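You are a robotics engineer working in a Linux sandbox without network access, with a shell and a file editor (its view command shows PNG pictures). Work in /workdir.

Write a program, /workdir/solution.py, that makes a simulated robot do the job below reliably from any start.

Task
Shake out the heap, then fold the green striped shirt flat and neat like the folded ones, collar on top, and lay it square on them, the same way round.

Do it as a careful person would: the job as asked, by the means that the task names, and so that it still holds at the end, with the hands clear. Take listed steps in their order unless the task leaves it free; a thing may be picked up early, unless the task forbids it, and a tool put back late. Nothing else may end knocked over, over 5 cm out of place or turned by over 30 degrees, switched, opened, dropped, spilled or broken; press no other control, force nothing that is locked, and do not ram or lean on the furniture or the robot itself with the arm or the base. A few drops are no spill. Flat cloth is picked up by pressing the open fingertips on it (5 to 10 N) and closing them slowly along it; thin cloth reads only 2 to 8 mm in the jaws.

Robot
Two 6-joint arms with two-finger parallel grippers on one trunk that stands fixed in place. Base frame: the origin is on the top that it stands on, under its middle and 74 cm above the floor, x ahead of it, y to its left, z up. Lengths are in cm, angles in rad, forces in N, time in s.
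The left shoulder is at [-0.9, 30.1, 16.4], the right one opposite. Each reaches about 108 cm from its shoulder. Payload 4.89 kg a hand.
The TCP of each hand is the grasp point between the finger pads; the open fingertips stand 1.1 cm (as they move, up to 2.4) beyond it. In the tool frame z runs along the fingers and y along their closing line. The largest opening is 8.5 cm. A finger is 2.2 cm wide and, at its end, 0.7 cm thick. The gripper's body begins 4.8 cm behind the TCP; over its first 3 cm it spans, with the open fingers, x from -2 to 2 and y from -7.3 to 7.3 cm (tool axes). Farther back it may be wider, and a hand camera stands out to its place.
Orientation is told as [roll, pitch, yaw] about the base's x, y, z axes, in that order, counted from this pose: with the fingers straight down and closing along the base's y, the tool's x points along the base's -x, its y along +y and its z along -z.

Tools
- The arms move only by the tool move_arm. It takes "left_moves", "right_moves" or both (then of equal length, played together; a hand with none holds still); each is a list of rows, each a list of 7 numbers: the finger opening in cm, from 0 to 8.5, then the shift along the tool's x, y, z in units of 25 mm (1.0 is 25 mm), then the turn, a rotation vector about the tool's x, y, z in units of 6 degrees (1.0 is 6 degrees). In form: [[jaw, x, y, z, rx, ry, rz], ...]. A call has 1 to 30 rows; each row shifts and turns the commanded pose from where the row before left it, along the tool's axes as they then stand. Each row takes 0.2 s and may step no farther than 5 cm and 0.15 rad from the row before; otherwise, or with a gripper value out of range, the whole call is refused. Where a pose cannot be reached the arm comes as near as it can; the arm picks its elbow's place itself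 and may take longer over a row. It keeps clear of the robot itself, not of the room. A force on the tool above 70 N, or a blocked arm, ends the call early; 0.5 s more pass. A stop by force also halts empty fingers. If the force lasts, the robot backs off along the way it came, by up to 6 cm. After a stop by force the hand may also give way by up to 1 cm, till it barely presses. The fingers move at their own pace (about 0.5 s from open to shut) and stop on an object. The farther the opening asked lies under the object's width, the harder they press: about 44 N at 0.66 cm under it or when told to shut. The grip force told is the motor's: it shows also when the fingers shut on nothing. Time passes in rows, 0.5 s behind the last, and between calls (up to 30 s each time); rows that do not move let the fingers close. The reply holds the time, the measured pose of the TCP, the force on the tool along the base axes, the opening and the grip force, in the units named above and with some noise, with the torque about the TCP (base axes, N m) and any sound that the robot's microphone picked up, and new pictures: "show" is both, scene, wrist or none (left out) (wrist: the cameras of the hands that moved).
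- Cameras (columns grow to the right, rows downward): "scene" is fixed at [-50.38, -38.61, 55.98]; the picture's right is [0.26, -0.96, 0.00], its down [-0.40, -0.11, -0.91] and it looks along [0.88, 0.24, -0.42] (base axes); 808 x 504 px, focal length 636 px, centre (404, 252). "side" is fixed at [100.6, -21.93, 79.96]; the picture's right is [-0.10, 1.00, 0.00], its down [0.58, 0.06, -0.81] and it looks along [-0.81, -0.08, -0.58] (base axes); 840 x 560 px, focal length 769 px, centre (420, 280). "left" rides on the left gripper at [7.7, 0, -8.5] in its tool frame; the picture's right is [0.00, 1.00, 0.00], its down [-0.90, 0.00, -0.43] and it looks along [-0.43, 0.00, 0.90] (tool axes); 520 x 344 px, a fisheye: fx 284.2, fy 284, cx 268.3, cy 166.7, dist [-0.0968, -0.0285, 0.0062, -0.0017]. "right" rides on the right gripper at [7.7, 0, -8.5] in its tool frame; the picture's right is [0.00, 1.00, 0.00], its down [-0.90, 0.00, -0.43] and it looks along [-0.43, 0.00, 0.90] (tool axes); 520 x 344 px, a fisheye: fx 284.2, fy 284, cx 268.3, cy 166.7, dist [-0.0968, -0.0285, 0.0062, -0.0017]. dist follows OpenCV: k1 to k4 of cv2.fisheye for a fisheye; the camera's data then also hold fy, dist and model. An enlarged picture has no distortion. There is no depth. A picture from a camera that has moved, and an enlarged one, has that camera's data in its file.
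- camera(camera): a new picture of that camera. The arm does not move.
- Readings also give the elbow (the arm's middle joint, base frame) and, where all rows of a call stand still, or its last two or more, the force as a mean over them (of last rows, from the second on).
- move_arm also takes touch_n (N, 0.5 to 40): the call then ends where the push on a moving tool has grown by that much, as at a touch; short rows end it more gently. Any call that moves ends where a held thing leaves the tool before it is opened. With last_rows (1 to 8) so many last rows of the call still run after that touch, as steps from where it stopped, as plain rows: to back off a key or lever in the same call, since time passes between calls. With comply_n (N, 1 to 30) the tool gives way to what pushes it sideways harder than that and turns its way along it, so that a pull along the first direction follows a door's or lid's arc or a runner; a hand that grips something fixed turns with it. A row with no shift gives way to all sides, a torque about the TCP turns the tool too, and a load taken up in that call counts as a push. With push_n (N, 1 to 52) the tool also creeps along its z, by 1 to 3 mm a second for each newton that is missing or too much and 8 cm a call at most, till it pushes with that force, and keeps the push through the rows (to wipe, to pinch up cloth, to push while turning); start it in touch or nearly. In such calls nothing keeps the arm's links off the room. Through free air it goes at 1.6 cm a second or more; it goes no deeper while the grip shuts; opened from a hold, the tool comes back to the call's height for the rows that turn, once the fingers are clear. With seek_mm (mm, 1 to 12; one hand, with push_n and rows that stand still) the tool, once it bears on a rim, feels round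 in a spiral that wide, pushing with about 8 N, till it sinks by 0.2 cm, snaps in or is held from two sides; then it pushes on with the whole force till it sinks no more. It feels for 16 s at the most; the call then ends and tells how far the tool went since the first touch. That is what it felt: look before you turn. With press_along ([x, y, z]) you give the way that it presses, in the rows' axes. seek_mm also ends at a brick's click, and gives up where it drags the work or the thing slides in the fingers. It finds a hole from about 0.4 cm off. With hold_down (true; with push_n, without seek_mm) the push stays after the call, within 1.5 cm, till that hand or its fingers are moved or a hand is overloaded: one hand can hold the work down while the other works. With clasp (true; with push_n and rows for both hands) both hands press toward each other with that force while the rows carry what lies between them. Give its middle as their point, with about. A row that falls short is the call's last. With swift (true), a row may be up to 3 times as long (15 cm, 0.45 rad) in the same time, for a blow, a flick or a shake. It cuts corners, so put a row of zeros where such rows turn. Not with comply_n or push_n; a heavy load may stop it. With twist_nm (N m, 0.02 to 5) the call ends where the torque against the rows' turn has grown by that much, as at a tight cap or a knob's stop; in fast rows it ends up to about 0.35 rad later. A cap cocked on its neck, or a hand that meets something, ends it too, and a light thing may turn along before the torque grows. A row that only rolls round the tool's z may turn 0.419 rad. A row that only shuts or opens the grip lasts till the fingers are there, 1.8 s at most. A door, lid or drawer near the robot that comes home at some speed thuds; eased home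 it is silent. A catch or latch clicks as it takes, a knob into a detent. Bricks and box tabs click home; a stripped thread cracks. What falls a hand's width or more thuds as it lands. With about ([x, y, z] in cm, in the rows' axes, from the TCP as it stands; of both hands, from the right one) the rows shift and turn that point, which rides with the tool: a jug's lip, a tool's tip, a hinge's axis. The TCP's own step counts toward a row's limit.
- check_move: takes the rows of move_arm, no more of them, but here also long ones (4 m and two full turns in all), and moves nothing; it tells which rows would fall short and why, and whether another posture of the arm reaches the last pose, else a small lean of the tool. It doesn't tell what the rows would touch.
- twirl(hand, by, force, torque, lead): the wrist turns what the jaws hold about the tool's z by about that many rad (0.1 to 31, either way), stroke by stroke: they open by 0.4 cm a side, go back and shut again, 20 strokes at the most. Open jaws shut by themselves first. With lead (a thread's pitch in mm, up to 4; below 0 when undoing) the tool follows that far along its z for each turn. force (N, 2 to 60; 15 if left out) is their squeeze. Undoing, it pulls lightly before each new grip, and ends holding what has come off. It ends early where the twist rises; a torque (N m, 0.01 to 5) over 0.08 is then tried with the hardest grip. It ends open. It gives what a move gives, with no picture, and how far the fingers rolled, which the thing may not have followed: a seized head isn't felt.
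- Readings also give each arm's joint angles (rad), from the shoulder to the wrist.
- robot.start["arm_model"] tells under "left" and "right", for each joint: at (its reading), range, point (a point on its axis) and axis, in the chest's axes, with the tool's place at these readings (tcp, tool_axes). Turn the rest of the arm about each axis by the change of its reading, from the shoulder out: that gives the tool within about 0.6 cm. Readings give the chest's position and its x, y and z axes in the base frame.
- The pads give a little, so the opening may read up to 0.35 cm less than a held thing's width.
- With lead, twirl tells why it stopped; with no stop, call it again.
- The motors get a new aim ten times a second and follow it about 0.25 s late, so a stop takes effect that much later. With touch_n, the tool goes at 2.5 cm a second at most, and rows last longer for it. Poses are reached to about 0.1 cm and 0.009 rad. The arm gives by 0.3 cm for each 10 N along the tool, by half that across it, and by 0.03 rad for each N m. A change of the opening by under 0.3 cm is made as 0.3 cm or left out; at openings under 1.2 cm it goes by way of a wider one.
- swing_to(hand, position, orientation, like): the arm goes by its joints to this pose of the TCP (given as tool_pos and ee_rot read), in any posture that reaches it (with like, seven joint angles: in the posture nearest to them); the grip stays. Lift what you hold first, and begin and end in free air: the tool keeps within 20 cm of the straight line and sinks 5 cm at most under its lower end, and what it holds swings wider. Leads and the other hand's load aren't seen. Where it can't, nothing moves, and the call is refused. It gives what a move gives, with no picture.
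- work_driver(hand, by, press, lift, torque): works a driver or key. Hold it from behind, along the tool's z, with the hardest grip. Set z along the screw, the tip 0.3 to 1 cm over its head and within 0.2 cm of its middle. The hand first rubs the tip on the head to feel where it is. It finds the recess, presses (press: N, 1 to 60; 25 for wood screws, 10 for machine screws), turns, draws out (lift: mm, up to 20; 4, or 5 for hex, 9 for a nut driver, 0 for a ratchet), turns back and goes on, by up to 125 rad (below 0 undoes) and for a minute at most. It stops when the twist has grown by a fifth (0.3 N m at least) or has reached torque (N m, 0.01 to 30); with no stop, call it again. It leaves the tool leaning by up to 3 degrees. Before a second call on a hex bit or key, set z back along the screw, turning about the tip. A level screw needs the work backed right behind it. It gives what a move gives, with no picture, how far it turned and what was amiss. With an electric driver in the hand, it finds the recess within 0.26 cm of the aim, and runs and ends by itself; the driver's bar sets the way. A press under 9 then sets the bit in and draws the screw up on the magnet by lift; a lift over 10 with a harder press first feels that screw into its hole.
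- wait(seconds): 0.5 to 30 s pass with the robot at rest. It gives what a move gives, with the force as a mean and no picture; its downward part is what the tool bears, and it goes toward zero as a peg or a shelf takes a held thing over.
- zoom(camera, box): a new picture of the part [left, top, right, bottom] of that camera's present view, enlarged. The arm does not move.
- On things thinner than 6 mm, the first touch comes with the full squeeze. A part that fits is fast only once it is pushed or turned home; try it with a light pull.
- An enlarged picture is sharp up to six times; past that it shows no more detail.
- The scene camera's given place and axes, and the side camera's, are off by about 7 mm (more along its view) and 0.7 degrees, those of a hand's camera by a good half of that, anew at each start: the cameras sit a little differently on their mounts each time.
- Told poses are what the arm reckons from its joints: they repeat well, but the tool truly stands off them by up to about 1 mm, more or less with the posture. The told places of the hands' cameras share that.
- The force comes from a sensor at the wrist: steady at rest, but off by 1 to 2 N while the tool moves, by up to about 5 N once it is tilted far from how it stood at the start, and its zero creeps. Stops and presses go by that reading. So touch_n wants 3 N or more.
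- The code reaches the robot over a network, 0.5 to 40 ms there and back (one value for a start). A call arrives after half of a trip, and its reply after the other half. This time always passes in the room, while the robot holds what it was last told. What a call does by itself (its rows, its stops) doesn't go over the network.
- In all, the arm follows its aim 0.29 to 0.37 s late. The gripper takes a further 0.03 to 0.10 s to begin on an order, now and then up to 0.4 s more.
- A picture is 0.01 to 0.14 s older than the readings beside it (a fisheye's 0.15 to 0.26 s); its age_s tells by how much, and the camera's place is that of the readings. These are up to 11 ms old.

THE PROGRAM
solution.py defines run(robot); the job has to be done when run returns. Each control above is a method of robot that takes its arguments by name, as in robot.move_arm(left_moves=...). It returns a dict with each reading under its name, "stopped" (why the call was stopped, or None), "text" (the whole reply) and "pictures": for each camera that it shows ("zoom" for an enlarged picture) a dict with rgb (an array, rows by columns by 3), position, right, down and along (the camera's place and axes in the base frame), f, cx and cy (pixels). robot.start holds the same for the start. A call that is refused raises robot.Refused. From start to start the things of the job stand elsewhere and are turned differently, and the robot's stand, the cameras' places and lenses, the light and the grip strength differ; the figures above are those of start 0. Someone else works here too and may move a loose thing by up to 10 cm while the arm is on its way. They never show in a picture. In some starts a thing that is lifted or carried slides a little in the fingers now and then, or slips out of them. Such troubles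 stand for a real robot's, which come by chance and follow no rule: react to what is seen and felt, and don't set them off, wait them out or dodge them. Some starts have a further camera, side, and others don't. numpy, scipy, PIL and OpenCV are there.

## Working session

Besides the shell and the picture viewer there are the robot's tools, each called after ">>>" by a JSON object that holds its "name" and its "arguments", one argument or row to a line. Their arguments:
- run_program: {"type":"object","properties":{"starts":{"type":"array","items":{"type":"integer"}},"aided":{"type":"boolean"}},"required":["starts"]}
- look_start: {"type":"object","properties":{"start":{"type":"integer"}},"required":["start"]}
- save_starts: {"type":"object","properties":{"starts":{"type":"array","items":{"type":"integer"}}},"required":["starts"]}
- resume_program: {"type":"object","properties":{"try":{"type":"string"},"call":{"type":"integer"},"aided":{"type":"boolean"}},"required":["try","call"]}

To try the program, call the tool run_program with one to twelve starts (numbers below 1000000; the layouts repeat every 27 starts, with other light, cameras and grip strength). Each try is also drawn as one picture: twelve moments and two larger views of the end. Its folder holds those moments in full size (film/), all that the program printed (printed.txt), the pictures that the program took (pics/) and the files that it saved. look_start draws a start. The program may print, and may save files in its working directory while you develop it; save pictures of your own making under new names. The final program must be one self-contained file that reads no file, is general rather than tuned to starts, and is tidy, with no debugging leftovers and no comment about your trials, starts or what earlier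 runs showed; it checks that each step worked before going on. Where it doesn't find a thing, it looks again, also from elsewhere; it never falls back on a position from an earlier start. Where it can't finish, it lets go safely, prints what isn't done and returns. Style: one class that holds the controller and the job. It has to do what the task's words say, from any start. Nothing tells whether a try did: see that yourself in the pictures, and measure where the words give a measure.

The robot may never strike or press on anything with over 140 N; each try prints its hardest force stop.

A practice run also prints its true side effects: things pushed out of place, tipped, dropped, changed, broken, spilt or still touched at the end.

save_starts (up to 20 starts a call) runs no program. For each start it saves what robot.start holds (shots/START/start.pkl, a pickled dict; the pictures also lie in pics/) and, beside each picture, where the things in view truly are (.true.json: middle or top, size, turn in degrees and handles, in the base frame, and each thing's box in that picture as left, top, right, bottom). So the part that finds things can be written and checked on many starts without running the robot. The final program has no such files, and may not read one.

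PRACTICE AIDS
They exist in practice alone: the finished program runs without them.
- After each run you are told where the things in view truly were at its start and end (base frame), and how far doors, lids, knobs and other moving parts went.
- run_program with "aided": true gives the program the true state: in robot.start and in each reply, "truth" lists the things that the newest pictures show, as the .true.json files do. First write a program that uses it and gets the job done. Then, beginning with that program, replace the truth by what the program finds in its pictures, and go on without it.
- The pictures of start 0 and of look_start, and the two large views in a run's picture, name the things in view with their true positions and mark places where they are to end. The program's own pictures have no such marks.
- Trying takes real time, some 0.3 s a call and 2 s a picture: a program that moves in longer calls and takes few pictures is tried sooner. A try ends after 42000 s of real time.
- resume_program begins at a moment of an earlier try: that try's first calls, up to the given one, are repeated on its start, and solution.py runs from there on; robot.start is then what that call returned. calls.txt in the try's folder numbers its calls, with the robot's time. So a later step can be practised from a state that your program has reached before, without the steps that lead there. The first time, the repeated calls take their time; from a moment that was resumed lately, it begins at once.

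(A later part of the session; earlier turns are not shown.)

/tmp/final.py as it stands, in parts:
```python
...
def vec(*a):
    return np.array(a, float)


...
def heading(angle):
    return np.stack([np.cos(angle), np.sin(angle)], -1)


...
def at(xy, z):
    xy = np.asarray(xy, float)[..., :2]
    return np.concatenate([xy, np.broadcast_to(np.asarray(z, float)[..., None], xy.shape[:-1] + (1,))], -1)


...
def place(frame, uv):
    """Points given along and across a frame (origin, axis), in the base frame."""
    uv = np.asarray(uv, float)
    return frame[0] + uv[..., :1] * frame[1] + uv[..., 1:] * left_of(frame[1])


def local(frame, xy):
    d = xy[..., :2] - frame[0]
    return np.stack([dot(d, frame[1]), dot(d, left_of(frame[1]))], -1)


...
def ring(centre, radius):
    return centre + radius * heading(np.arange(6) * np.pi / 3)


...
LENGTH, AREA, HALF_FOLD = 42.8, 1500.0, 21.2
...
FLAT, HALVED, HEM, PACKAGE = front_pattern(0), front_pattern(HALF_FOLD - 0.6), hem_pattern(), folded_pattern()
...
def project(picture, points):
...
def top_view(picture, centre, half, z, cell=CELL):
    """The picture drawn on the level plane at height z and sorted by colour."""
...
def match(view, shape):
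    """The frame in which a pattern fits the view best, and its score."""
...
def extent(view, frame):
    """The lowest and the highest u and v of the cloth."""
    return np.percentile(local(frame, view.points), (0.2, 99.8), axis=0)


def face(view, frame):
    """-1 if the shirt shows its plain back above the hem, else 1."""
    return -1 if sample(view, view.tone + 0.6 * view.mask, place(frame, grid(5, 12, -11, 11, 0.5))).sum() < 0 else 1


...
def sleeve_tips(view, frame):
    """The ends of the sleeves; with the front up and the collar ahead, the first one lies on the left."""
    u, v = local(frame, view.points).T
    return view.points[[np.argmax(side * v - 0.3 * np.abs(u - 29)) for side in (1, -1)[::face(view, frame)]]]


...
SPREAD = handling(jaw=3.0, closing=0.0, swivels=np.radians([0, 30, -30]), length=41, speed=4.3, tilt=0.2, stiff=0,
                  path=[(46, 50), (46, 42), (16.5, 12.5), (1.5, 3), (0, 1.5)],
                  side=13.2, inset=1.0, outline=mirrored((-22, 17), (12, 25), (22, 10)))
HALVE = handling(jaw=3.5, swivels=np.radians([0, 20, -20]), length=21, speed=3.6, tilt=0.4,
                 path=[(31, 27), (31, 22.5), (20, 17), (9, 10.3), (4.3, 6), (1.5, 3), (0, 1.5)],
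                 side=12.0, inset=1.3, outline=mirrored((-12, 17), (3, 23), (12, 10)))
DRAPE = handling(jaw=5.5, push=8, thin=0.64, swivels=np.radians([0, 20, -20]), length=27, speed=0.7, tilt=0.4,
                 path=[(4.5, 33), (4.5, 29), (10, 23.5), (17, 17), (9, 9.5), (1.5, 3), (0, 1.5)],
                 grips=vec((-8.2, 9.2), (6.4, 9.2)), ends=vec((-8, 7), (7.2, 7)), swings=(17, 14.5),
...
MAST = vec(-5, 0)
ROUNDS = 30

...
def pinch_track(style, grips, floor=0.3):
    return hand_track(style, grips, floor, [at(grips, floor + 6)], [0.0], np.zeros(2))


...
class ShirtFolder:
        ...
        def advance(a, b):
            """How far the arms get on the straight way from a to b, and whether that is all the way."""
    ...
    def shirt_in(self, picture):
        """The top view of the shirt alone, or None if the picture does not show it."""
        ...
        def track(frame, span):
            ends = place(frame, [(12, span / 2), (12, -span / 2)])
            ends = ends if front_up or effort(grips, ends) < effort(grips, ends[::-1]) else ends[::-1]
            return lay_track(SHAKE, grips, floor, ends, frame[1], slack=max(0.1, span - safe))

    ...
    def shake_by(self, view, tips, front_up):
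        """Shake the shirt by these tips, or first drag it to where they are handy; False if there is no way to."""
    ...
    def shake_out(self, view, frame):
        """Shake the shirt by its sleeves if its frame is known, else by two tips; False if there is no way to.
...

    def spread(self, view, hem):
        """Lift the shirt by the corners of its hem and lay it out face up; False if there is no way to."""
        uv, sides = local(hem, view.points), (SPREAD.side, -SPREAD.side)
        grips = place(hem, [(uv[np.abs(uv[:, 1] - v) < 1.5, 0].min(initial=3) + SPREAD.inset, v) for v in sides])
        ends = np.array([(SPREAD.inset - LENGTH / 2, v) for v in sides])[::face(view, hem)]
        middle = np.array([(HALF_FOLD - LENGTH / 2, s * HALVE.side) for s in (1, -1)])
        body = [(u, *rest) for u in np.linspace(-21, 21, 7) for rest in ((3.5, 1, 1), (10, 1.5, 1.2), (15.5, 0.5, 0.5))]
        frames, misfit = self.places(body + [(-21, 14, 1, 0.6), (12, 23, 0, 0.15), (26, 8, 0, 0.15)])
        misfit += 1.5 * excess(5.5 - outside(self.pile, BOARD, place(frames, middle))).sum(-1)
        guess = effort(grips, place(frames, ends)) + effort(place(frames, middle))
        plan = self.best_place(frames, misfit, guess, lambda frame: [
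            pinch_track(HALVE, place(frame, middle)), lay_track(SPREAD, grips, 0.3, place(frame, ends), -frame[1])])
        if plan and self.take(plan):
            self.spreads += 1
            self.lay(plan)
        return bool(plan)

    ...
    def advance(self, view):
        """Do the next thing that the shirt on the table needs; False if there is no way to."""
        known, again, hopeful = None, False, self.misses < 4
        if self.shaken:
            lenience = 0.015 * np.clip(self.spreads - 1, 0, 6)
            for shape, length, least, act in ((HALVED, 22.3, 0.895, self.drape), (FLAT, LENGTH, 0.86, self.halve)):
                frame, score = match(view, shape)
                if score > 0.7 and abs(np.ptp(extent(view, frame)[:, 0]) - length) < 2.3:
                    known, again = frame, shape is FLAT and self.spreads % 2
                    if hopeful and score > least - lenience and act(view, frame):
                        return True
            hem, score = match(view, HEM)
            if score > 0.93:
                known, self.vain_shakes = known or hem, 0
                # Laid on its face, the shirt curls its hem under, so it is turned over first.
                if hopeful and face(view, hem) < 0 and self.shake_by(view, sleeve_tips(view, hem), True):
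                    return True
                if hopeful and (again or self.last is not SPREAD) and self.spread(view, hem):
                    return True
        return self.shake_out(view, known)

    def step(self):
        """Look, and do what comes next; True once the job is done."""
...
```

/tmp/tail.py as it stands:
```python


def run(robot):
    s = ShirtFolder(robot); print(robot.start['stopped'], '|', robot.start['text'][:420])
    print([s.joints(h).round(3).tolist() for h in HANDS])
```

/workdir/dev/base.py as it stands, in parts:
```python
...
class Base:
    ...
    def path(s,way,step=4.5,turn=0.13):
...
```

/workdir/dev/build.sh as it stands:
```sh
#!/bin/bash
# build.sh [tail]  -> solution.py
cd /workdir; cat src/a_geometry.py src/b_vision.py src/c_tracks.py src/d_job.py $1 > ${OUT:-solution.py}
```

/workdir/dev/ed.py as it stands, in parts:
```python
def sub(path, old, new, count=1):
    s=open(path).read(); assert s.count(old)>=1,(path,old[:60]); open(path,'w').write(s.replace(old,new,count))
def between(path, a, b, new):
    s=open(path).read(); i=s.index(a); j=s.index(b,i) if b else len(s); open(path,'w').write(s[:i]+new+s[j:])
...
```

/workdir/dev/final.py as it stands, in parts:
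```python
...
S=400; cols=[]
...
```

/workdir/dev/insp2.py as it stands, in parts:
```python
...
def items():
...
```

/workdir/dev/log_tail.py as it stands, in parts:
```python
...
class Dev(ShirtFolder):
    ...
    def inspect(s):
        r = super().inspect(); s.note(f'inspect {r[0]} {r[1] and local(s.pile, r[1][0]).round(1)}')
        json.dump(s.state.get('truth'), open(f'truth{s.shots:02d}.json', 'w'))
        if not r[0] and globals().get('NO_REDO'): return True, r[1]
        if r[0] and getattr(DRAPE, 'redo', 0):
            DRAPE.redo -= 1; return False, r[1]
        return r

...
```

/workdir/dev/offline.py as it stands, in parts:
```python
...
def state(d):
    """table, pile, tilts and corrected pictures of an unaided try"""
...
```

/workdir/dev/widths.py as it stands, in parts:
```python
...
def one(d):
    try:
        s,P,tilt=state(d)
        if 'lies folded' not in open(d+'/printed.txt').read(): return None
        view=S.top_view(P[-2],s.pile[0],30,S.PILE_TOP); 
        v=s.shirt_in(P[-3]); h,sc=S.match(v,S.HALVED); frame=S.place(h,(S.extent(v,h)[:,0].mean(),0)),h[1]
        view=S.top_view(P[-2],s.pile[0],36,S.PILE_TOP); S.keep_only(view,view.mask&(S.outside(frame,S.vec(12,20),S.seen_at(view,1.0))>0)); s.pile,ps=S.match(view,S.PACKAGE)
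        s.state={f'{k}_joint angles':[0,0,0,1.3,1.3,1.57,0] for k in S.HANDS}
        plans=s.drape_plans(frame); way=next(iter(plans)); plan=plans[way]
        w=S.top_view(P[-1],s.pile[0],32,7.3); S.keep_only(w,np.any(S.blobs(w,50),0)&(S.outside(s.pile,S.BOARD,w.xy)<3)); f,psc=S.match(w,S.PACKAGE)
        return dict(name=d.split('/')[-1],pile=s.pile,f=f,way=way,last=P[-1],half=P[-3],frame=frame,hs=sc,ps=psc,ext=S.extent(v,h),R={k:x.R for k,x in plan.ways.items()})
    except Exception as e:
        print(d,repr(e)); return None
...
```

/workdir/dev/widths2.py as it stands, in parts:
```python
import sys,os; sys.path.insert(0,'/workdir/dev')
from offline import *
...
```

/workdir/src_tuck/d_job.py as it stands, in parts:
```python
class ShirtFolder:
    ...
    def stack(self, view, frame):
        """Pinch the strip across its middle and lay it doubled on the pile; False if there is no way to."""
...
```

View /tmp/w.jpg

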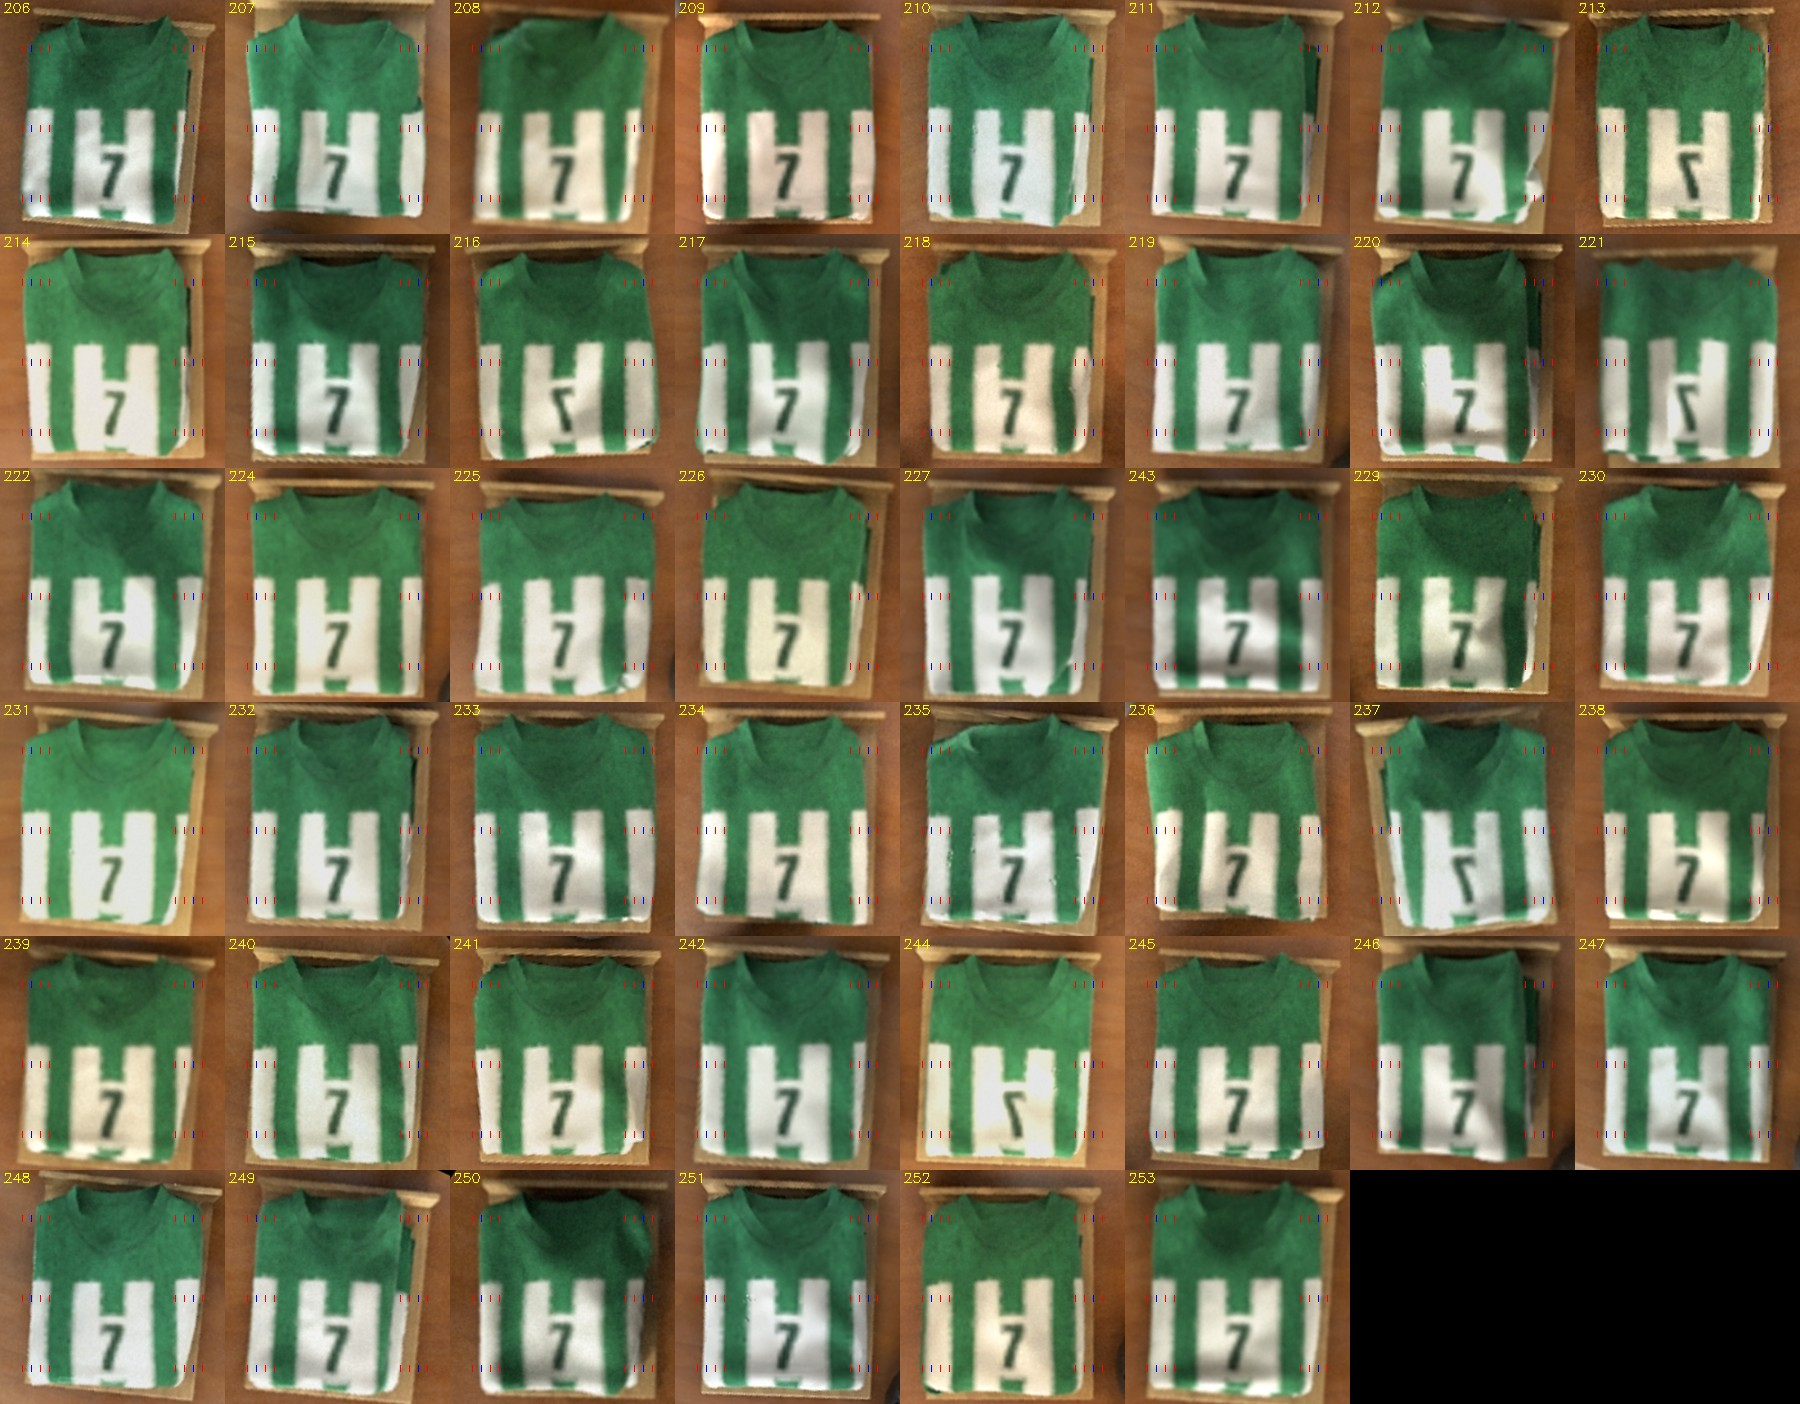

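```bash
cd /workdir && sed -n 24,135p runs/054_start249/calls.txt | awk '{printf "%s %s %s %s| ", $1,$2,$4,$5} END{print ""}'; ls runs/054_start249/pics | tr '\n' ' '; cat runs/054_start249/printed.txt; cat dev/log_tail.py
```

```text
24 55.6 camera | 25 66.4 move_arm | 26 67.6 move_arm | 27 72.1 move_arm | 28 73.5 move_arm | 29 74.9 move_arm | 30 76.4 move_arm | 31 77.8 move_arm | 32 84.3 move_arm | 33 89.3 move_arm | 34 91.2 move_arm | 35 96.3 move_arm | 36 96.3 camera | 37 110.7 move_arm | 38 115.0 move_arm | 39 116.5 move_arm | 40 118.1 move_arm | 41 124.2 move_arm | 42 127.8 move_arm | 43 129.7 move_arm | 44 132.8 move_arm | 45 132.8 camera | 46 142.8 move_arm | 47 147.2 move_arm | 48 148.6 move_arm | 49 150.1 move_arm | 50 151.7 move_arm | 51 155.6 move_arm | 52 156.4 move_arm | 53 158.1 move_arm | 54 162.1 move_arm | 55 164.3 move_arm | 56 168.7 move_arm | 57 168.7 camera | 58 205.3 move_arm | 59 207.2 move_arm | 60 211.5 move_arm | 61 213.0 move_arm | 62 214.4 move_arm | 63 216.1 move_arm | 64 222.7 move_arm | 65 225.7 move_arm | 66 227.2 move_arm | 67 228.3 move_arm | 68 230.0 move_arm | 69 233.8 move_arm | 70 235.7 move_arm | 71 242.6 move_arm | 72 243.8 move_arm | 73 243.8 camera | 74 251.9 move_arm | 75 256.4 move_arm | 76 257.9 move_arm | 77 259.3 move_arm | 78 261.0 move_arm | 79 265.2 move_arm | 80 266.8 move_arm | 81 268.5 move_arm | 82 272.9 move_arm | 83 274.8 move_arm | 84 279.1 move_arm | 85 279.1 camera | 86 286.1 move_arm | 87 290.5 move_arm | 88 291.9 move_arm | 89 293.4 move_arm | 90 295.4 move_arm | 91 302.3 move_arm | 92 303.5 move_arm | 93 308.6 move_arm | 94 310.4 move_arm | 95 314.8 move_arm | 96 314.8 camera | 97 323.6 move_arm | 98 328.1 move_arm | 99 329.5 move_arm | 100 330.9 move_arm | 101 333.2 move_arm | 102 338.2 move_arm | 103 339.9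 move_arm | 104 341.5 move_arm | 105 346.0 move_arm | 106 347.8 move_arm | 107 352.4 move_arm | 108 352.4 camera | 109 364.5 move_arm | 110 368.9 move_arm | 111 370.4 move_arm | 112 372.0 move_arm | 113 376.1 move_arm | 114 377.0 move_arm | 115 378.6 move_arm | 116 382.5 move_arm | 117 384.3 move_arm | 118 388.8 move_arm | 119 388.8 camera | 120 402.9 move_arm | 121 404.7 move_arm | 122 409.0 move_arm | 123 410.5 move_arm | 124 411.9 move_arm | 125 413.4 move_arm | 126 414.9 move_arm | 127 421.2 move_arm | 128 426.2 move_arm | 129 428.0 move_arm | 130 432.0 move_arm | 131 432.0 camera | 132 445.7 move_arm | 133 450.1 move_arm | 134 451.6 move_arm | 135 453.0 move_arm | 
000_left.json 000_left.png 000_right.json 000_right.png 000_scene.json 000_scene.png 000_side.json 000_side.png 002_left.json 002_left.png 003_right.json 003_right.png 005_left.json 005_left.png 006_right.json 006_right.png 009_left.json 009_left.png 012_left.json 012_left.png 014_left.json 014_left.png 031_left.json 031_left.png 049_left.json 049_left.png 061_left.json 061_left.png 076_left.json 076_left.png 095_left.json 095_left.png 109_left.json 109_left.png 122_left.json 122_left.png 136_left.json 136_left.png 149_left.json 149_left.png 163_left.json 163_left.png 177_left.json 177_left.png 192_left.json 192_left.png 205_left.json 205_left.png 216_left.json 216_left.png 228_left.json 228_left.png 230_left.json 230_left.png 259_left.json 259_left.png The shirt lies folded on the pile.


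import json, os, pickle, time, traceback


class Dev(ShirtFolder):
    t0, shots, label = time.time(), 0, 'survey'

    def note(s, tag, full=False):
        l = s.state
        t = next((t for t in l.get('truth') or [] if t['name'].startswith('green')), None)
        hands = [f"{h[0]}:{np.round(s.pose(h)[0], 1)} w={l[h + '_width']} g={l[h + '_grasp_force']:.0f} F={np.round(l[h + '_contact_force']).astype(int)}" for h in HANDS] if full else []
        with open('log.txt', 'a') as f:
            print(f"[{tag}] t={l['time_s']:.0f} r={time.time() - s.t0:.0f}", *hands, f"| own {t['own_corners']} neck {t['neck']} open {t['lies_open']} top {t['top_z']}" if t else '', file=f)

    def follow(s, *a, **k):
        ok = super().follow(*a, **k)
        if not ok: s.note('SHORT ' + str(s.state['stopped'])[:110] + ' ' + str(s.state.get('text'))[-0:0], True)
        return ok

    def picture(s, hand):
        s.eye = hand; s.raw = getattr(s, 'raw', [])[-1:] + [super().picture(hand)]
        return s.raw[-1]

    def look(s, points, z=0.0):
        s.spot, old = (points.min(0) + points.max(0)) / 2, dict(s.tilt)
        p = super().look(points, z); hand = s.eye
        r = s.robot.zoom(camera=hand, box=[268 - 165, 0, 268 + 165, 330]); s.state['truth'] = r.get('truth'); zoom = r['pictures']['zoom']
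        if old[hand] is None: s.note(f"tilt {hand} {None if s.tilt[hand] is None else (1000 * s.tilt[hand]).round(1)}")
        if s.tilt[hand] is not None: zoom = {**zoom, **{k: Rotation.from_rotvec(s.tilt[hand] @ np.array([s.raw[-1]['right'], s.raw[-1]['down']])).apply(zoom[k]) for k in ('right', 'down', 'along')}}
        s.shots += 1; pickle.dump({**zoom, 'fish': p, 'pile': s.pile, 'table': s.table, 'spot': s.spot, 'raw': s.raw if old[hand] is None else None, 'z': z}, open(f'{s.shots:02d}_{s.label}.pkl', 'wb')); s.note('look ' + s.label)
        return p

    def snap(s):
        r = s.robot.camera(camera='side' if 'side' in s.robot.start['pictures'] else 'scene'); s.state['truth'] = r.get('truth')

    def pinch(s, plan):
        s.label = next(k for k, v in globals().items() if v is plan.track.style).lower()
        s.note(f"{s.label} cost {plan.cost:.1f} " + ' '.join(f"{h} sw{np.degrees(w.layer[0]):.0f} " + '/'.join(str(np.degrees(np.arcsin(-w.R[i][:2, 2] @ np.array([left_of(d), d]).T)).round().astype(int)) for i in (1, -2) for d in [heading(plan.track.azimuth[i])]) for h, w in plan.ways.items()))
        ok = super().pinch(plan); s.note(f'shut {ok}', True); return ok

    def send(s, rows, **k):
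        super().send(rows, **k)
        if k.get('push_n') or k.get('touch_n'): s.note('push' if k.get('push_n') else 'touch', True)

    def lay(s, plan, first=None):
        s.snap(); s.note('hang', True)
        if s.label == 'drape' and globals().get('STOPS'):
            first = plan.track.hang + 1
            for k in STOPS:
                s.carry(plan, range(first, plan.track.hang + k + 1), step=DRAPE.speed); first = plan.track.hang + k + 1; s.snap(); s.note(f'key {k}', True)
        super().lay(plan, first); s.snap(); s.note('free')

    def let_go(s, plan, key=-1):
        s.note('laid', True); super().let_go(plan, key)

    def find_pile(s, shirt=None):
        old, s.label = s.label, 'pile'; super().find_pile(shirt); s.label = old
        s.note(f'pile {s.pile[0].round(1)} {np.degrees(bearing(s.pile[1])):.1f}')

    def release(s):
        s.note('RELEASE ' + traceback.format_exc()[-200:].replace('\n', ' '), True); super().release()

    def inspect(s):
        r = super().inspect(); s.note(f'inspect {r[0]} {r[1] and local(s.pile, r[1][0]).round(1)}')
        json.dump(s.state.get('truth'), open(f'truth{s.shots:02d}.json', 'w'))
        if not r[0] and globals().get('NO_REDO'): return True, r[1]
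        if r[0] and getattr(DRAPE, 'redo', 0):
            DRAPE.redo -= 1; return False, r[1]
        return r

    def descend(s, plan, jaw, rise):
        ok = super().descend(plan, jaw, rise)
        if plan.track.style is PAT: s.snap(); s.note(f'patting {local(s.pile, plan.track.points[1])[0].round()} cost {plan.cost:.1f}', True)
        return ok

    def find_shirt(s):
        v = super().find_shirt()
        if s.last and v:
            M = {k: match(v, P) for k, P in (('flat', FLAT), ('halved', HALVED))}; k = max(M, key=lambda k: M[k][1]); uv = local(M[k][0], v.points)
            prof = [np.percentile(uv[np.abs(uv[:, 0] - u) < 1.5, 1], [0, 100]).round(1).tolist() if (np.abs(uv[:, 0] - u) < 1.5).any() else None for u in (3, 23, 35)]
            s.note(f'seen {k} {M["flat"][1]:.2f}/{M["halved"][1]:.2f} area {area(v):.0f} {prof if M[k][1] > .6 else ""} u {np.percentile(uv[:, 0], [.2, 99.8]).round(1)}')
        return v


def run(robot):
    for k, v in VARIANTS.get(int(os.getcwd().split('start')[-1].split('_')[0]), {}).items(): setattr(globals()[k.split('.')[0]], k.split('.')[1], v)
    s = Dev(robot)
    if globals().get('RESUME'):
        t, p, o = RESUME; s.table = vec(*t[0]), vec(*t[1]); s.pile = vec(*p[0]), vec(*p[1]); s.outline = ring(vec(*o), 20)
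        s.shaken, s.last = True, globals()[RESUME_LAST]
    try: s.run()
    except Exception:
        if 'mock' in os.getcwd(): raise
        print(traceback.format_exc()[-500:])
```

View /workdir/runs/054_start249/film.png

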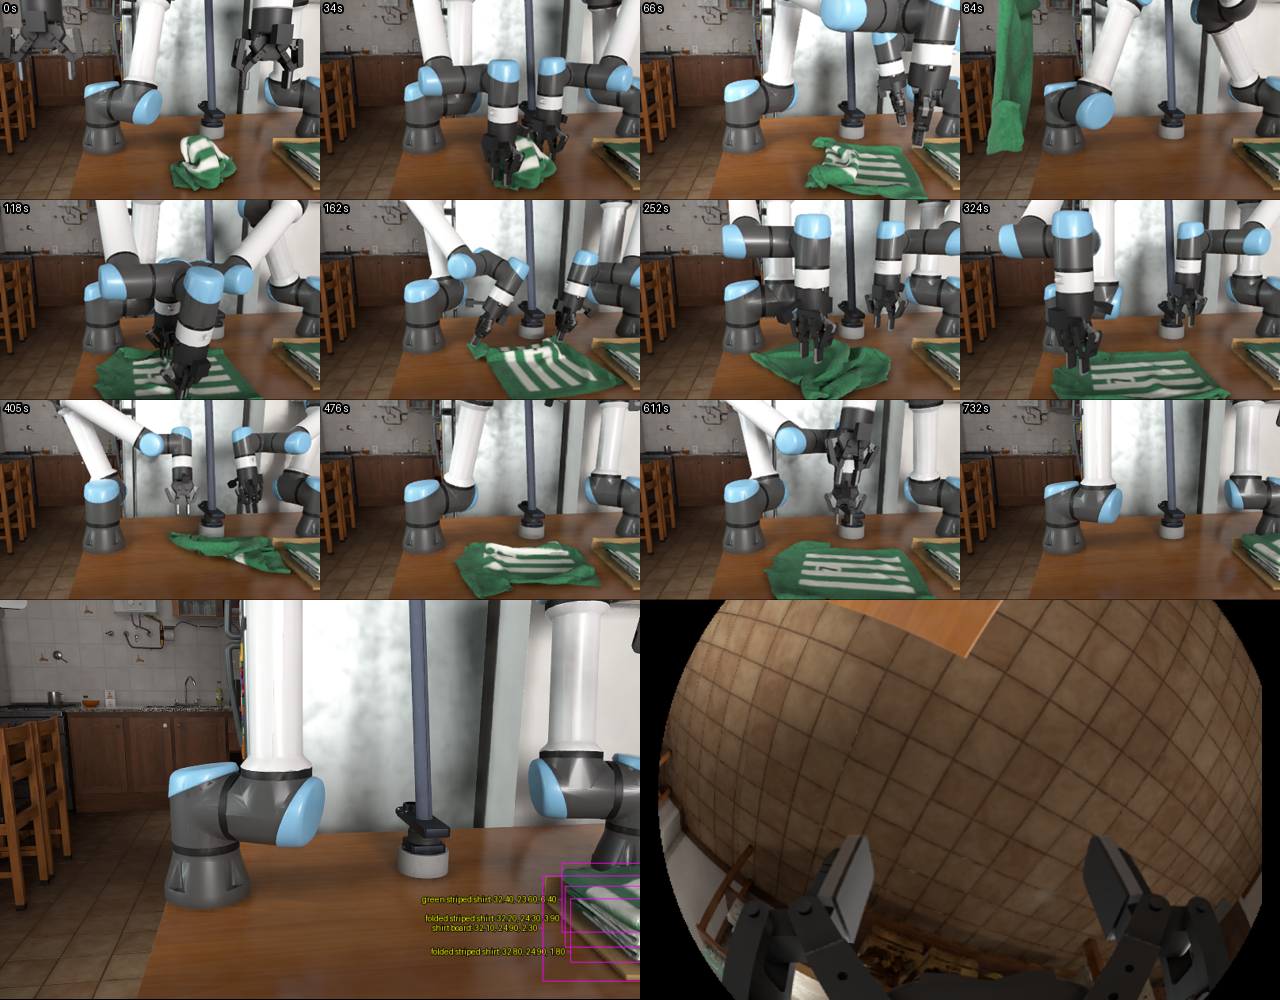

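```bash
cd /workdir && cat > dev/decide.py <<'E'
import sys,time; sys.path.insert(0,'/workdir/dev')
from offline import *
# decide.py run_start pic:spreads:last:vain ... : what advance() would do on a look
s,P,tilt=state('/workdir/runs/'+sys.argv[1]); s.pile=S.match(S.top_view(P[5],s.pile[0],30,S.PILE_TOP),S.PACKAGE)[0]
print('table',s.table,'pile',s.pile)
s.state={f'{k}_joint angles':[0,0,0,1.3,1.3,1.57,0] for k in S.HANDS}; s.random=np.random.default_rng(0)
name=lambda st:next(k for k,v in vars(S).items() if v is st)
ims=[]
for item in sys.argv[2:]:
    n,sp,last,vain=item.split(':'); p=next(p for p in P if p['file'].split('/')[-1].startswith(n)); v=s.shirt_in(p)
    s.shaken,s.last,s.spreads,s.vain_shakes,s.misses,s.drapes=True,getattr(S,last),int(sp),int(vain),0,0; s.outline=v.points[::200]; got=[]
    s.take=lambda plan:got.append(plan) and False
    for f in ('spread','halve','shake','drag','drape'):
        def w(*a,f=f,**k):
            t=time.time(); r=getattr(S.ShirtFolder,f)(s,*a,**k); print('  ',f,r,'%.1fs'%(time.time()-t), np.round(a[0],1).tolist() if f=='shake' else ''); return r
        setattr(s,f,w)
    print(n); s.advance(v); K=4
    xy=np.stack(np.meshgrid(np.arange(80,-15,-1/K),np.arange(50,-65,-1/K),indexing='ij'),-1); u,w_=S.project(p,S.at(xy,.5)); im=cv2.remap(p['rgb'],u.astype('f'),w_.astype('f'),1)[...,::-1].copy()
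    px=lambda q:(int((50-q[1])*K),int((80-q[0])*K))
    for plan in got:
        print('  ',name(plan.track.style),'cost %.1f'%plan.cost,list(plan.ways))
        for k,c in enumerate(((0,0,255),(255,0,0))[:plan.track.points.shape[1]]):
            pts=[px(q) for q in plan.track.points[:,k]]; cv2.circle(im,pts[0],5,c,2); cv2.polylines(im,[np.array(pts)],False,c,1); cv2.circle(im,pts[-1],3,c,-1)
    cv2.putText(im,n,(4,16),0,.6,(0,255,255),1); ims.append(im)
while len(ims)%4: ims.append(0*ims[0])
cv2.imwrite('/tmp/d.jpg',np.vstack([np.hstack(ims[i:i+4]) for i in range(0,len(ims),4)]))
E
time OMP_NUM_THREADS=1 python dev/decide.py 054_start249 031:0:SHAKE:1 061:1:HALVE:0 076:1:SHAKE:1 095:1:SHAKE:1 109:1:SHAKE:1 122:2:SPREAD:0 136:2:SHAKE:1 149:2:SHAKE:2 163:2:SHAKE:1 177:3:SPREAD:0 192:3:SHAKE:1 205:3:SHAKE:2
```

```text
table (array([ 9.52898404, 10.93491437]), array([0.00848536, 0.999964  ])) pile (array([32.30991821, 24.20730103]), array([-0.99454816,  0.10427824]))
031
   spread True 2.6s 
   SPREAD cost 2.1 ['right', 'left']
061
   shake True 3.7s [[26.0, -28.0], [38.7, 3.6]]
   SHAKE cost 3.4 ['right', 'left']
076
   spread False 8.6s 
   shake False 0.1s [[14.6, -26.3], [14.3, 6.1]]
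   shake False 0.0s [[38.8, 9.7], [14.3, -26.7]]
   shake True 23.1s [[43.1, -17.4], [14.3, -26.7]]
   SHAKE cost 10.4 ['right', 'left']
095
   shake True 1.6s [[42.7, -24.6], [24.1, 1.8]]
   SHAKE cost 1.3 ['right', 'left']
109
   spread True 1.9s 
   SPREAD cost 2.3 ['right', 'left']
122
   shake False 0.1s [[50.1, -29.4], [16.5, -35.4]]
   shake True 3.3s [[20.0, -2.7], [46.5, -36.9]]
   SHAKE cost 3.7 ['left', 'right']
136
   shake True 6.5s [[24.4, -5.0], [29.4, -35.0]]
   SHAKE cost 4.0 ['left', 'right']
149
   shake False 0.0s [[4.7, -16.6], [32.6, 10.3]]
   spread True 6.1s 
   SPREAD cost 8.1 ['left', 'right']
163
   spread True 5.0s 
   SPREAD cost 11.5 ['left', 'right']
177
   shake True 5.0s [[13.8, 5.5], [39.5, -26.7]]
   SHAKE cost 3.9 ['left', 'right']
192
   shake True 6.1s [[13.6, 14.1], [3.6, -16.8]]
   SHAKE cost 8.1 ['left', 'right']
205
   spread True 2.1s 
   SPREAD cost 4.3 ['right', 'left']
real	1m34.552s
user	1m33.933s
sys	0m0.239s
```

View /tmp/d.jpg

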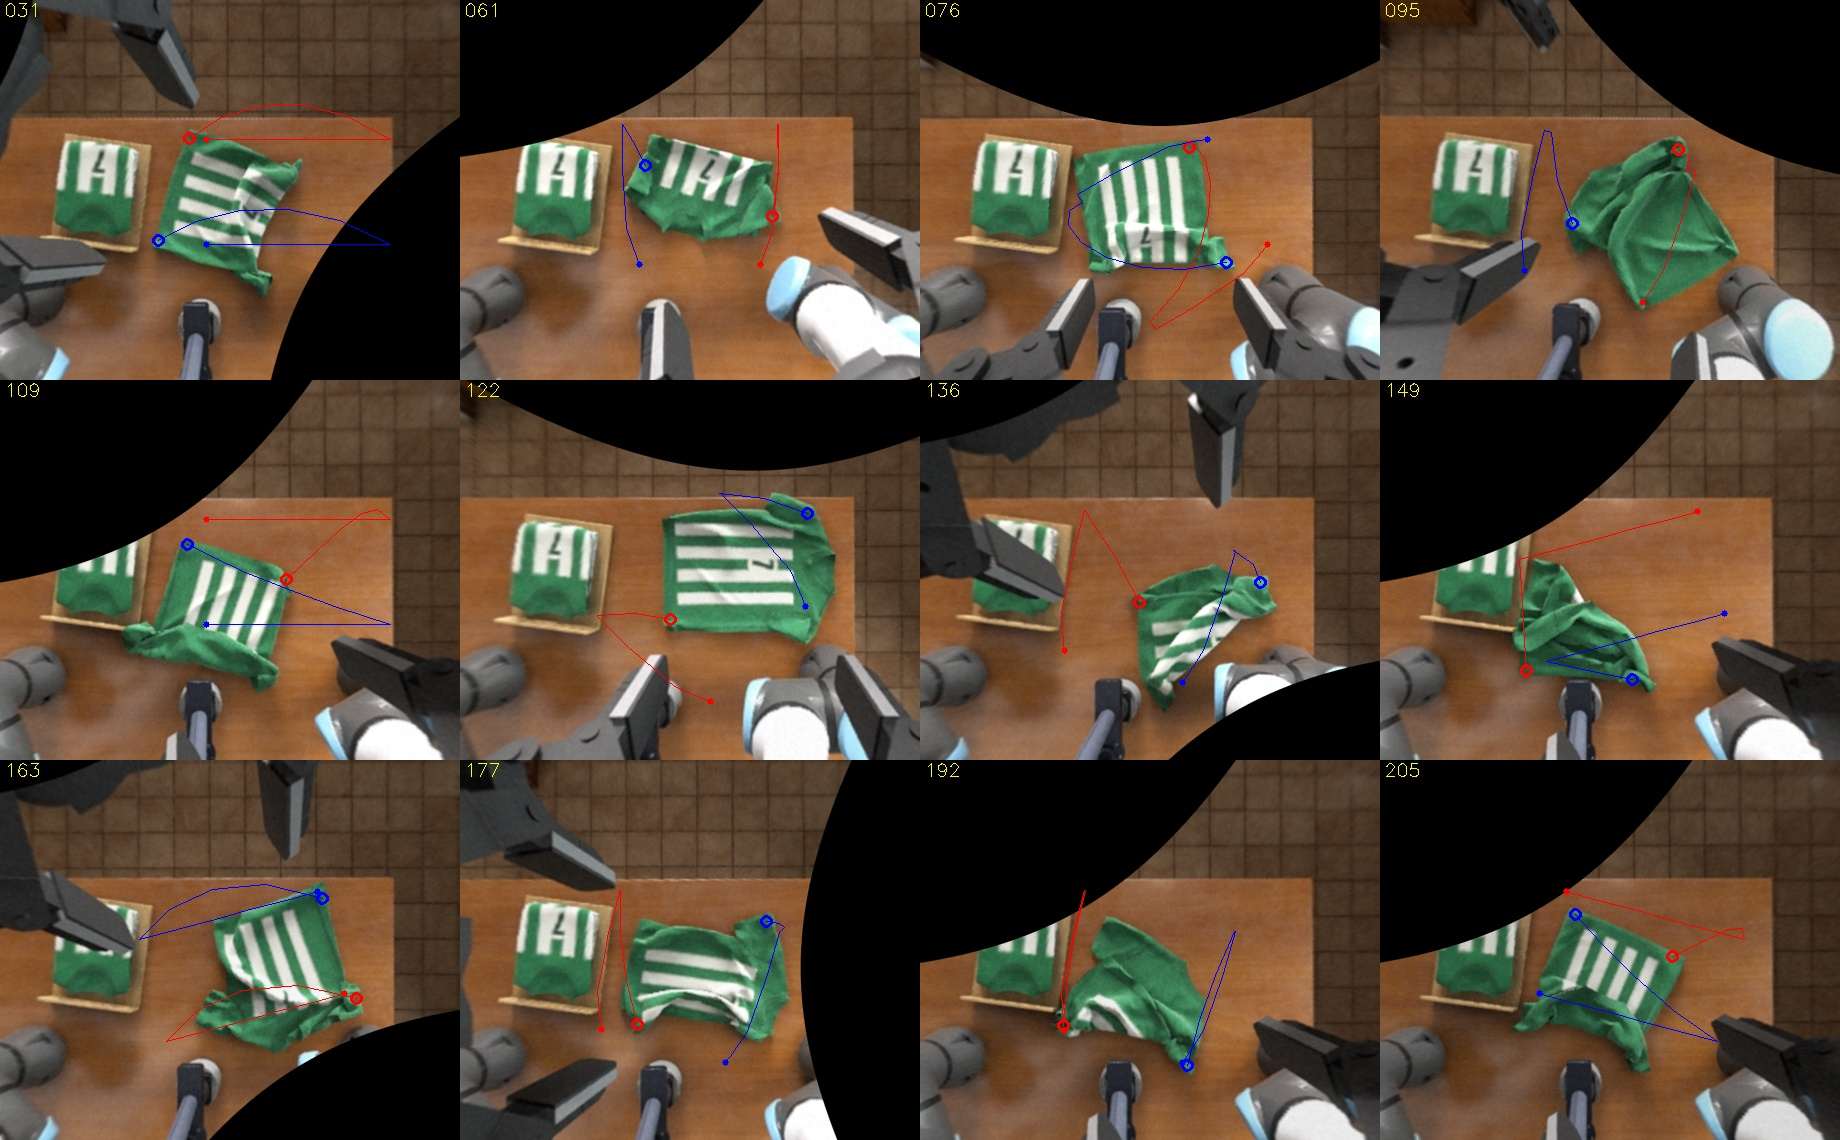

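```bash
cd /workdir && rm -rf src_054 && cp -r src src_054 && cp solution.py dev/solution_054.py && cat dev/ed.py && python - <<'E'
exec(open('dev/ed.py').read())
sub(C,"path=[(4.5, 33), (4.5, 29), (10, 23.5), (17, 17), (9, 9.5), (1.5, 3), (0, 1.5)]","path=[(6, 33), (6, 29), (11.5, 23.5), (17, 17.5), (9, 9.8), (1.5, 3), (0, 1.5)]")
sub(C,"side=13.2, inset=1.0,","sides=(13.2, 10), inset=1.0,")
sub(C,"ROUNDS = 30","ROUNDS = 40")
sub(D,'''    def spread(self, view, hem):
        """Lift the shirt by the corners of its hem and lay it out face up; False if there is no way to."""
        uv, sides = local(hem, view.points), (SPREAD.side, -SPREAD.side)
        grips = place(hem, [(uv[np.abs(uv[:, 1] - v) < 1.5, 0].min(initial=3) + SPREAD.inset, v) for v in sides])
''','''    def spread(self, view, hem, side):
        """Lift the shirt by its hem, this far to either side, and lay it out face up; False if there is no way to."""
        uv, sides = local(hem, view.points), (side, -side)
        grips = place(hem, [(uv[np.abs(uv[:, 1] - v) < 1.5, 0].min(initial=3) + SPREAD.inset, v) for v in sides])
        if not self.plan(pinch_track(SPREAD, grips)):
            return False
''')
sub(D,'''        known, again, hopeful = None, False, self.misses < 4''','''        known, flat, hopeful = None, False, self.misses < 4''')
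sub(D,'''                    known, again = frame, shape is FLAT and self.spreads % 2''','''                    known, flat = frame, shape is FLAT''')
sub(D,'''                # Laid on its face, the shirt curls its hem under, so it is turned over first.
                if hopeful and face(view, hem) < 0 and self.shake_by(view, sleeve_tips(view, hem), True):
                    return True
                if hopeful and (again or self.last is not SPREAD) and self.spread(view, hem):
                    return True
''','''                # A shake by the sleeves turns the shirt face up and takes out folds that spreading leaves in.
                stubborn = self.last is SPREAD and flat and self.spreads % 2 == 0
                if hopeful and (stubborn or face(view, hem) < 0) and self.shake_by(view, sleeve_tips(view, hem), True):
                    return True
                if hopeful and (flat or self.last is not SPREAD):
                    if any(self.spread(view, hem, side) for side in SPREAD.sides):
                        return True
''')
E
grep -n "SPREAD.side\b" src/*.py dev/mock.py; OUT=/tmp/final.py bash dev/build.sh; awk 'length>120' /tmp/final.py; OMP_NUM_THREADS=1 python dev/decide.py 054_start249 031:0:SHAKE:1 076:1:SHAKE:1 109:1:SHAKE:1 122:2:SPREAD:0 163:2:SHAKE:1 177:3:SPREAD:0 205:3:SHAKE:2; cat dev/mockall.sh
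```

```text
def sub(path, old, new, count=1):
    s=open(path).read(); assert s.count(old)>=1,(path,old[:60]); open(path,'w').write(s.replace(old,new,count))
def between(path, a, b, new):
    s=open(path).read(); i=s.index(a); j=s.index(b,i) if b else len(s); open(path,'w').write(s[:i]+new+s[j:])
A,B,C,D=(f'/workdir/src/{n}.py' for n in ('a_geometry','b_vision','c_tracks','d_job')); T='/workdir/dev/log_tail.py'
table (array([ 9.52898404, 10.93491437]), array([0.00848536, 0.999964  ])) pile (array([32.30991821, 24.20730103]), array([-0.99454816,  0.10427824]))
031
   spread True 2.6s 
   SPREAD cost 2.1 ['right', 'left']
076
   spread False 0.0s 
   spread True 3.2s 
   SPREAD cost 2.9 ['right', 'left']
109
   spread True 1.9s 
   SPREAD cost 2.3 ['right', 'left']
122
   shake False 0.1s [[49.8, -29.9], [16.5, -35.4]]
   spread True 3.4s 
   SPREAD cost 1.7 ['right', 'left']
163
   spread True 5.0s 
   SPREAD cost 11.5 ['left', 'right']
177
   shake True 5.0s [[13.8, 5.5], [39.5, -26.7]]
   SHAKE cost 3.9 ['left', 'right']
205
   spread True 2.1s 
   SPREAD cost 4.3 ['right', 'left']
cd /workdir; cat dev/v0.py dev/log_tail.py > /tmp/tail0.py; TAIL=/tmp/tail0.py TB=${TB:-200} OMP_NUM_THREADS=1 python dev/sim.py "$@" | grep -v "^The shirt lies" | tail -${TL:-60}; bash dev/costs.sh "$@"; grep -H -E "RELEASE|inspect False" $(for n in "$@"; do echo /tmp/mock_start$n/log.txt; done) | cut -c1-400 | head
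```

```bash
cd /workdir && python - <<'E'
exec(open('dev/ed.py').read())
between(D,'    def advance(self, view):','    def step(self):','''    def advance(self, view):
        """Do the next thing that the shirt on the table needs; False if there is no way to."""
        if not self.shaken or self.misses > 3:
            return self.shake_out(view, None)
        known, flat, lenience = None, False, 0.015 * np.clip(self.spreads - 1, 0, 6)
        for shape, length, least, act in ((HALVED, 22.3, 0.895, self.drape), (FLAT, LENGTH, 0.86, self.halve)):
            frame, score = match(view, shape)
            if score > 0.7 and abs(np.ptp(extent(view, frame)[:, 0]) - length) < 2.3:
                known, flat = frame, shape is FLAT
                if score > least - lenience and act(view, frame):
                    return True
        hem, score = match(view, HEM)
        if score > 0.93:
            known, self.vain_shakes = known or hem, 0
            # A shake by the sleeves turns the shirt face up and takes out folds that spreading leaves in.
            stubborn = self.last is SPREAD and flat and self.spreads % 2 == 0
            if (stubborn or face(view, hem) < 0) and self.shake_by(view, sleeve_tips(view, hem), True):
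                return True
            if (flat or self.last is not SPREAD) and any(self.spread(view, hem, side) for side in SPREAD.sides):
                return True
        return self.shake_out(view, known)

''')
E
OUT=/tmp/final.py bash dev/build.sh; awk 'length>120' /tmp/final.py; cat dev/v0.py dev/v11.py dev/patres.sh; for r in 054_start246 054_start245 048_start233; do python dev/offline.py runs/$r | tail -1; grep -n camera runs/$r/calls.txt | tail -4; done
```

```text
VARIANTS={}


ROUNDS=10
VARIANTS={}
cd /workdir; ST=$(python dev/offline.py runs/$1 2>/dev/null | grep STATE=); echo "$ST"
cat dev/v11.py dev/log_tail.py > /tmp/tail.py; cat >> /tmp/tail.py <<EOT


$ST
def run(robot):
    s = Dev(robot); s.table = tuple(map(np.array, STATE['table'])); s.pile = tuple(map(np.array, STATE['pile']))
    s.snap(); s.note('free'); s.pat(); s.snap(); s.note('patted'); s.drapes = 1; s.inspect()
EOT
bash dev/build.sh /tmp/tail.py
STATE= {'table': [[13.345, -6.061], [-0.705, 0.709]], 'pile': [[14.827, 17.891], [-0.444, -0.896]], 'frame': [[43.875, -18.95], [-0.267, -0.964]]}
34:34 91.3 s camera
44:44 125.7 s camera
46:46 128.6 s camera
70:70 206.1 s camera
STATE= {'table': [[33.5, -6.0], [-0.0, -1.0]], 'pile': [[22.555, -19.392], [0.985, -0.175]], 'frame': [[44.059, 4.984], [0.237, -0.971]]}
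58:58 157.7 s camera
69:69 193.3 s camera
71:71 196.6 s camera
95:95 273.1 s camera
STATE= {'table': [[33.5, -7.0], [-0.0, -1.0]], 'pile': [[24.158, -19.46], [0.937, -0.351]], 'frame': [[41.335, 8.504], [-0.231, -0.973]]}
58:58 165.0 s camera
68:68 196.7 s camera
70:70 199.7 s camera
94:94 275.9 s camera
```

```bash
cd /workdir && cat > dev/drapres.sh <<'E'
cd /workdir; ST=$(python dev/offline.py runs/$1 2>/dev/null | grep STATE=); echo "$ST"
cat dev/v11.py dev/log_tail.py > /tmp/tail.py; cat >> /tmp/tail.py <<EOT


$ST
NO_REDO = True
def run(robot):
    s = Dev(robot); s.table = tuple(map(np.array, STATE['table'])); s.pile = tuple(map(np.array, STATE['pile']))
    s.outline = ring(vec(*STATE['frame'][0]), 18); s.shaken, s.last, s.spreads = True, HALVE, 1
    s.step(); s.inspect()
    T = s.state['truth']; g = next(t for t in T if t['name'].startswith('green')); p = max((t for t in T if t['name'].startswith('folded')), key=lambda t: t['centre'][2], default=None)
    f = (vec(*p['centre'][:2]), heading(np.radians(p['yaw'] + 90))) if p else s.pile
    print('corners', local(f, np.array(g['corners'])).round(1).tolist(), 'own', local(f, np.array(g['own_corners'])).round(1).tolist(), 'top', g['top_z'], bool(p))
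EOT
bash dev/build.sh /tmp/tail.py
E
bash dev/drapres.sh 054_start246
```

```text
STATE= {'table': [[13.345, -6.061], [-0.705, 0.709]], 'pile': [[14.827, 17.891], [-0.444, -0.896]], 'frame': [[43.875, -18.95], [-0.267, -0.964]]}
```

>>> {"name": "resume_program", "arguments": {
  "try": "054_start246",
  "call": 44,
  "aided": true
}}

```text
start 246: the program ran to its end; ended at 226 s after 41 calls; force stops 0; side effects: none; picture: runs/055_start246/film.png
truly, at the start (base frame, cm): green striped shirt middle [45.0, -17.4, 3.2], its own corners (two of the hem, then the upper outer ends) [[50.3, -11.4, 0.1], [45.7, -17.2, 0.1], [34.5, -13.9, 0.1], [54.4, -18.9, 0.1]], the middle of its top edge [37.5, -21.8, 0.5], 21% lying open
truly, at the end (base frame, cm): green striped shirt middle [14.9, 18.4, 6.3], its own corners (two of the hem, then the upper outer ends) [[14.6, 6.9, 5.1], [14.8, 11.4, 5.2], [10.5, 18.7, 5.2], [11.4, 17.9, 7.4]], the middle of its top edge [9.0, 8.2, 5.4], 27% lying open; folded striped shirt middle [14.7, 17.7, 3.9], turned 154.0 degrees; folded striped shirt middle [14.4, 18.5, 1.8], turned 151.0 degrees; shirt board middle [14.2, 17.8, 2.3], turned 153.0 degrees
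corners [[10.5, -7.6], [9.5, 8.8], [-9.6, 9.4], [-11.4, -8.2]] own [[9.8, 4.6], [5.6, 2.9], [0.9, -4.2], [1.3, -3.1]] top 8.7 True
```

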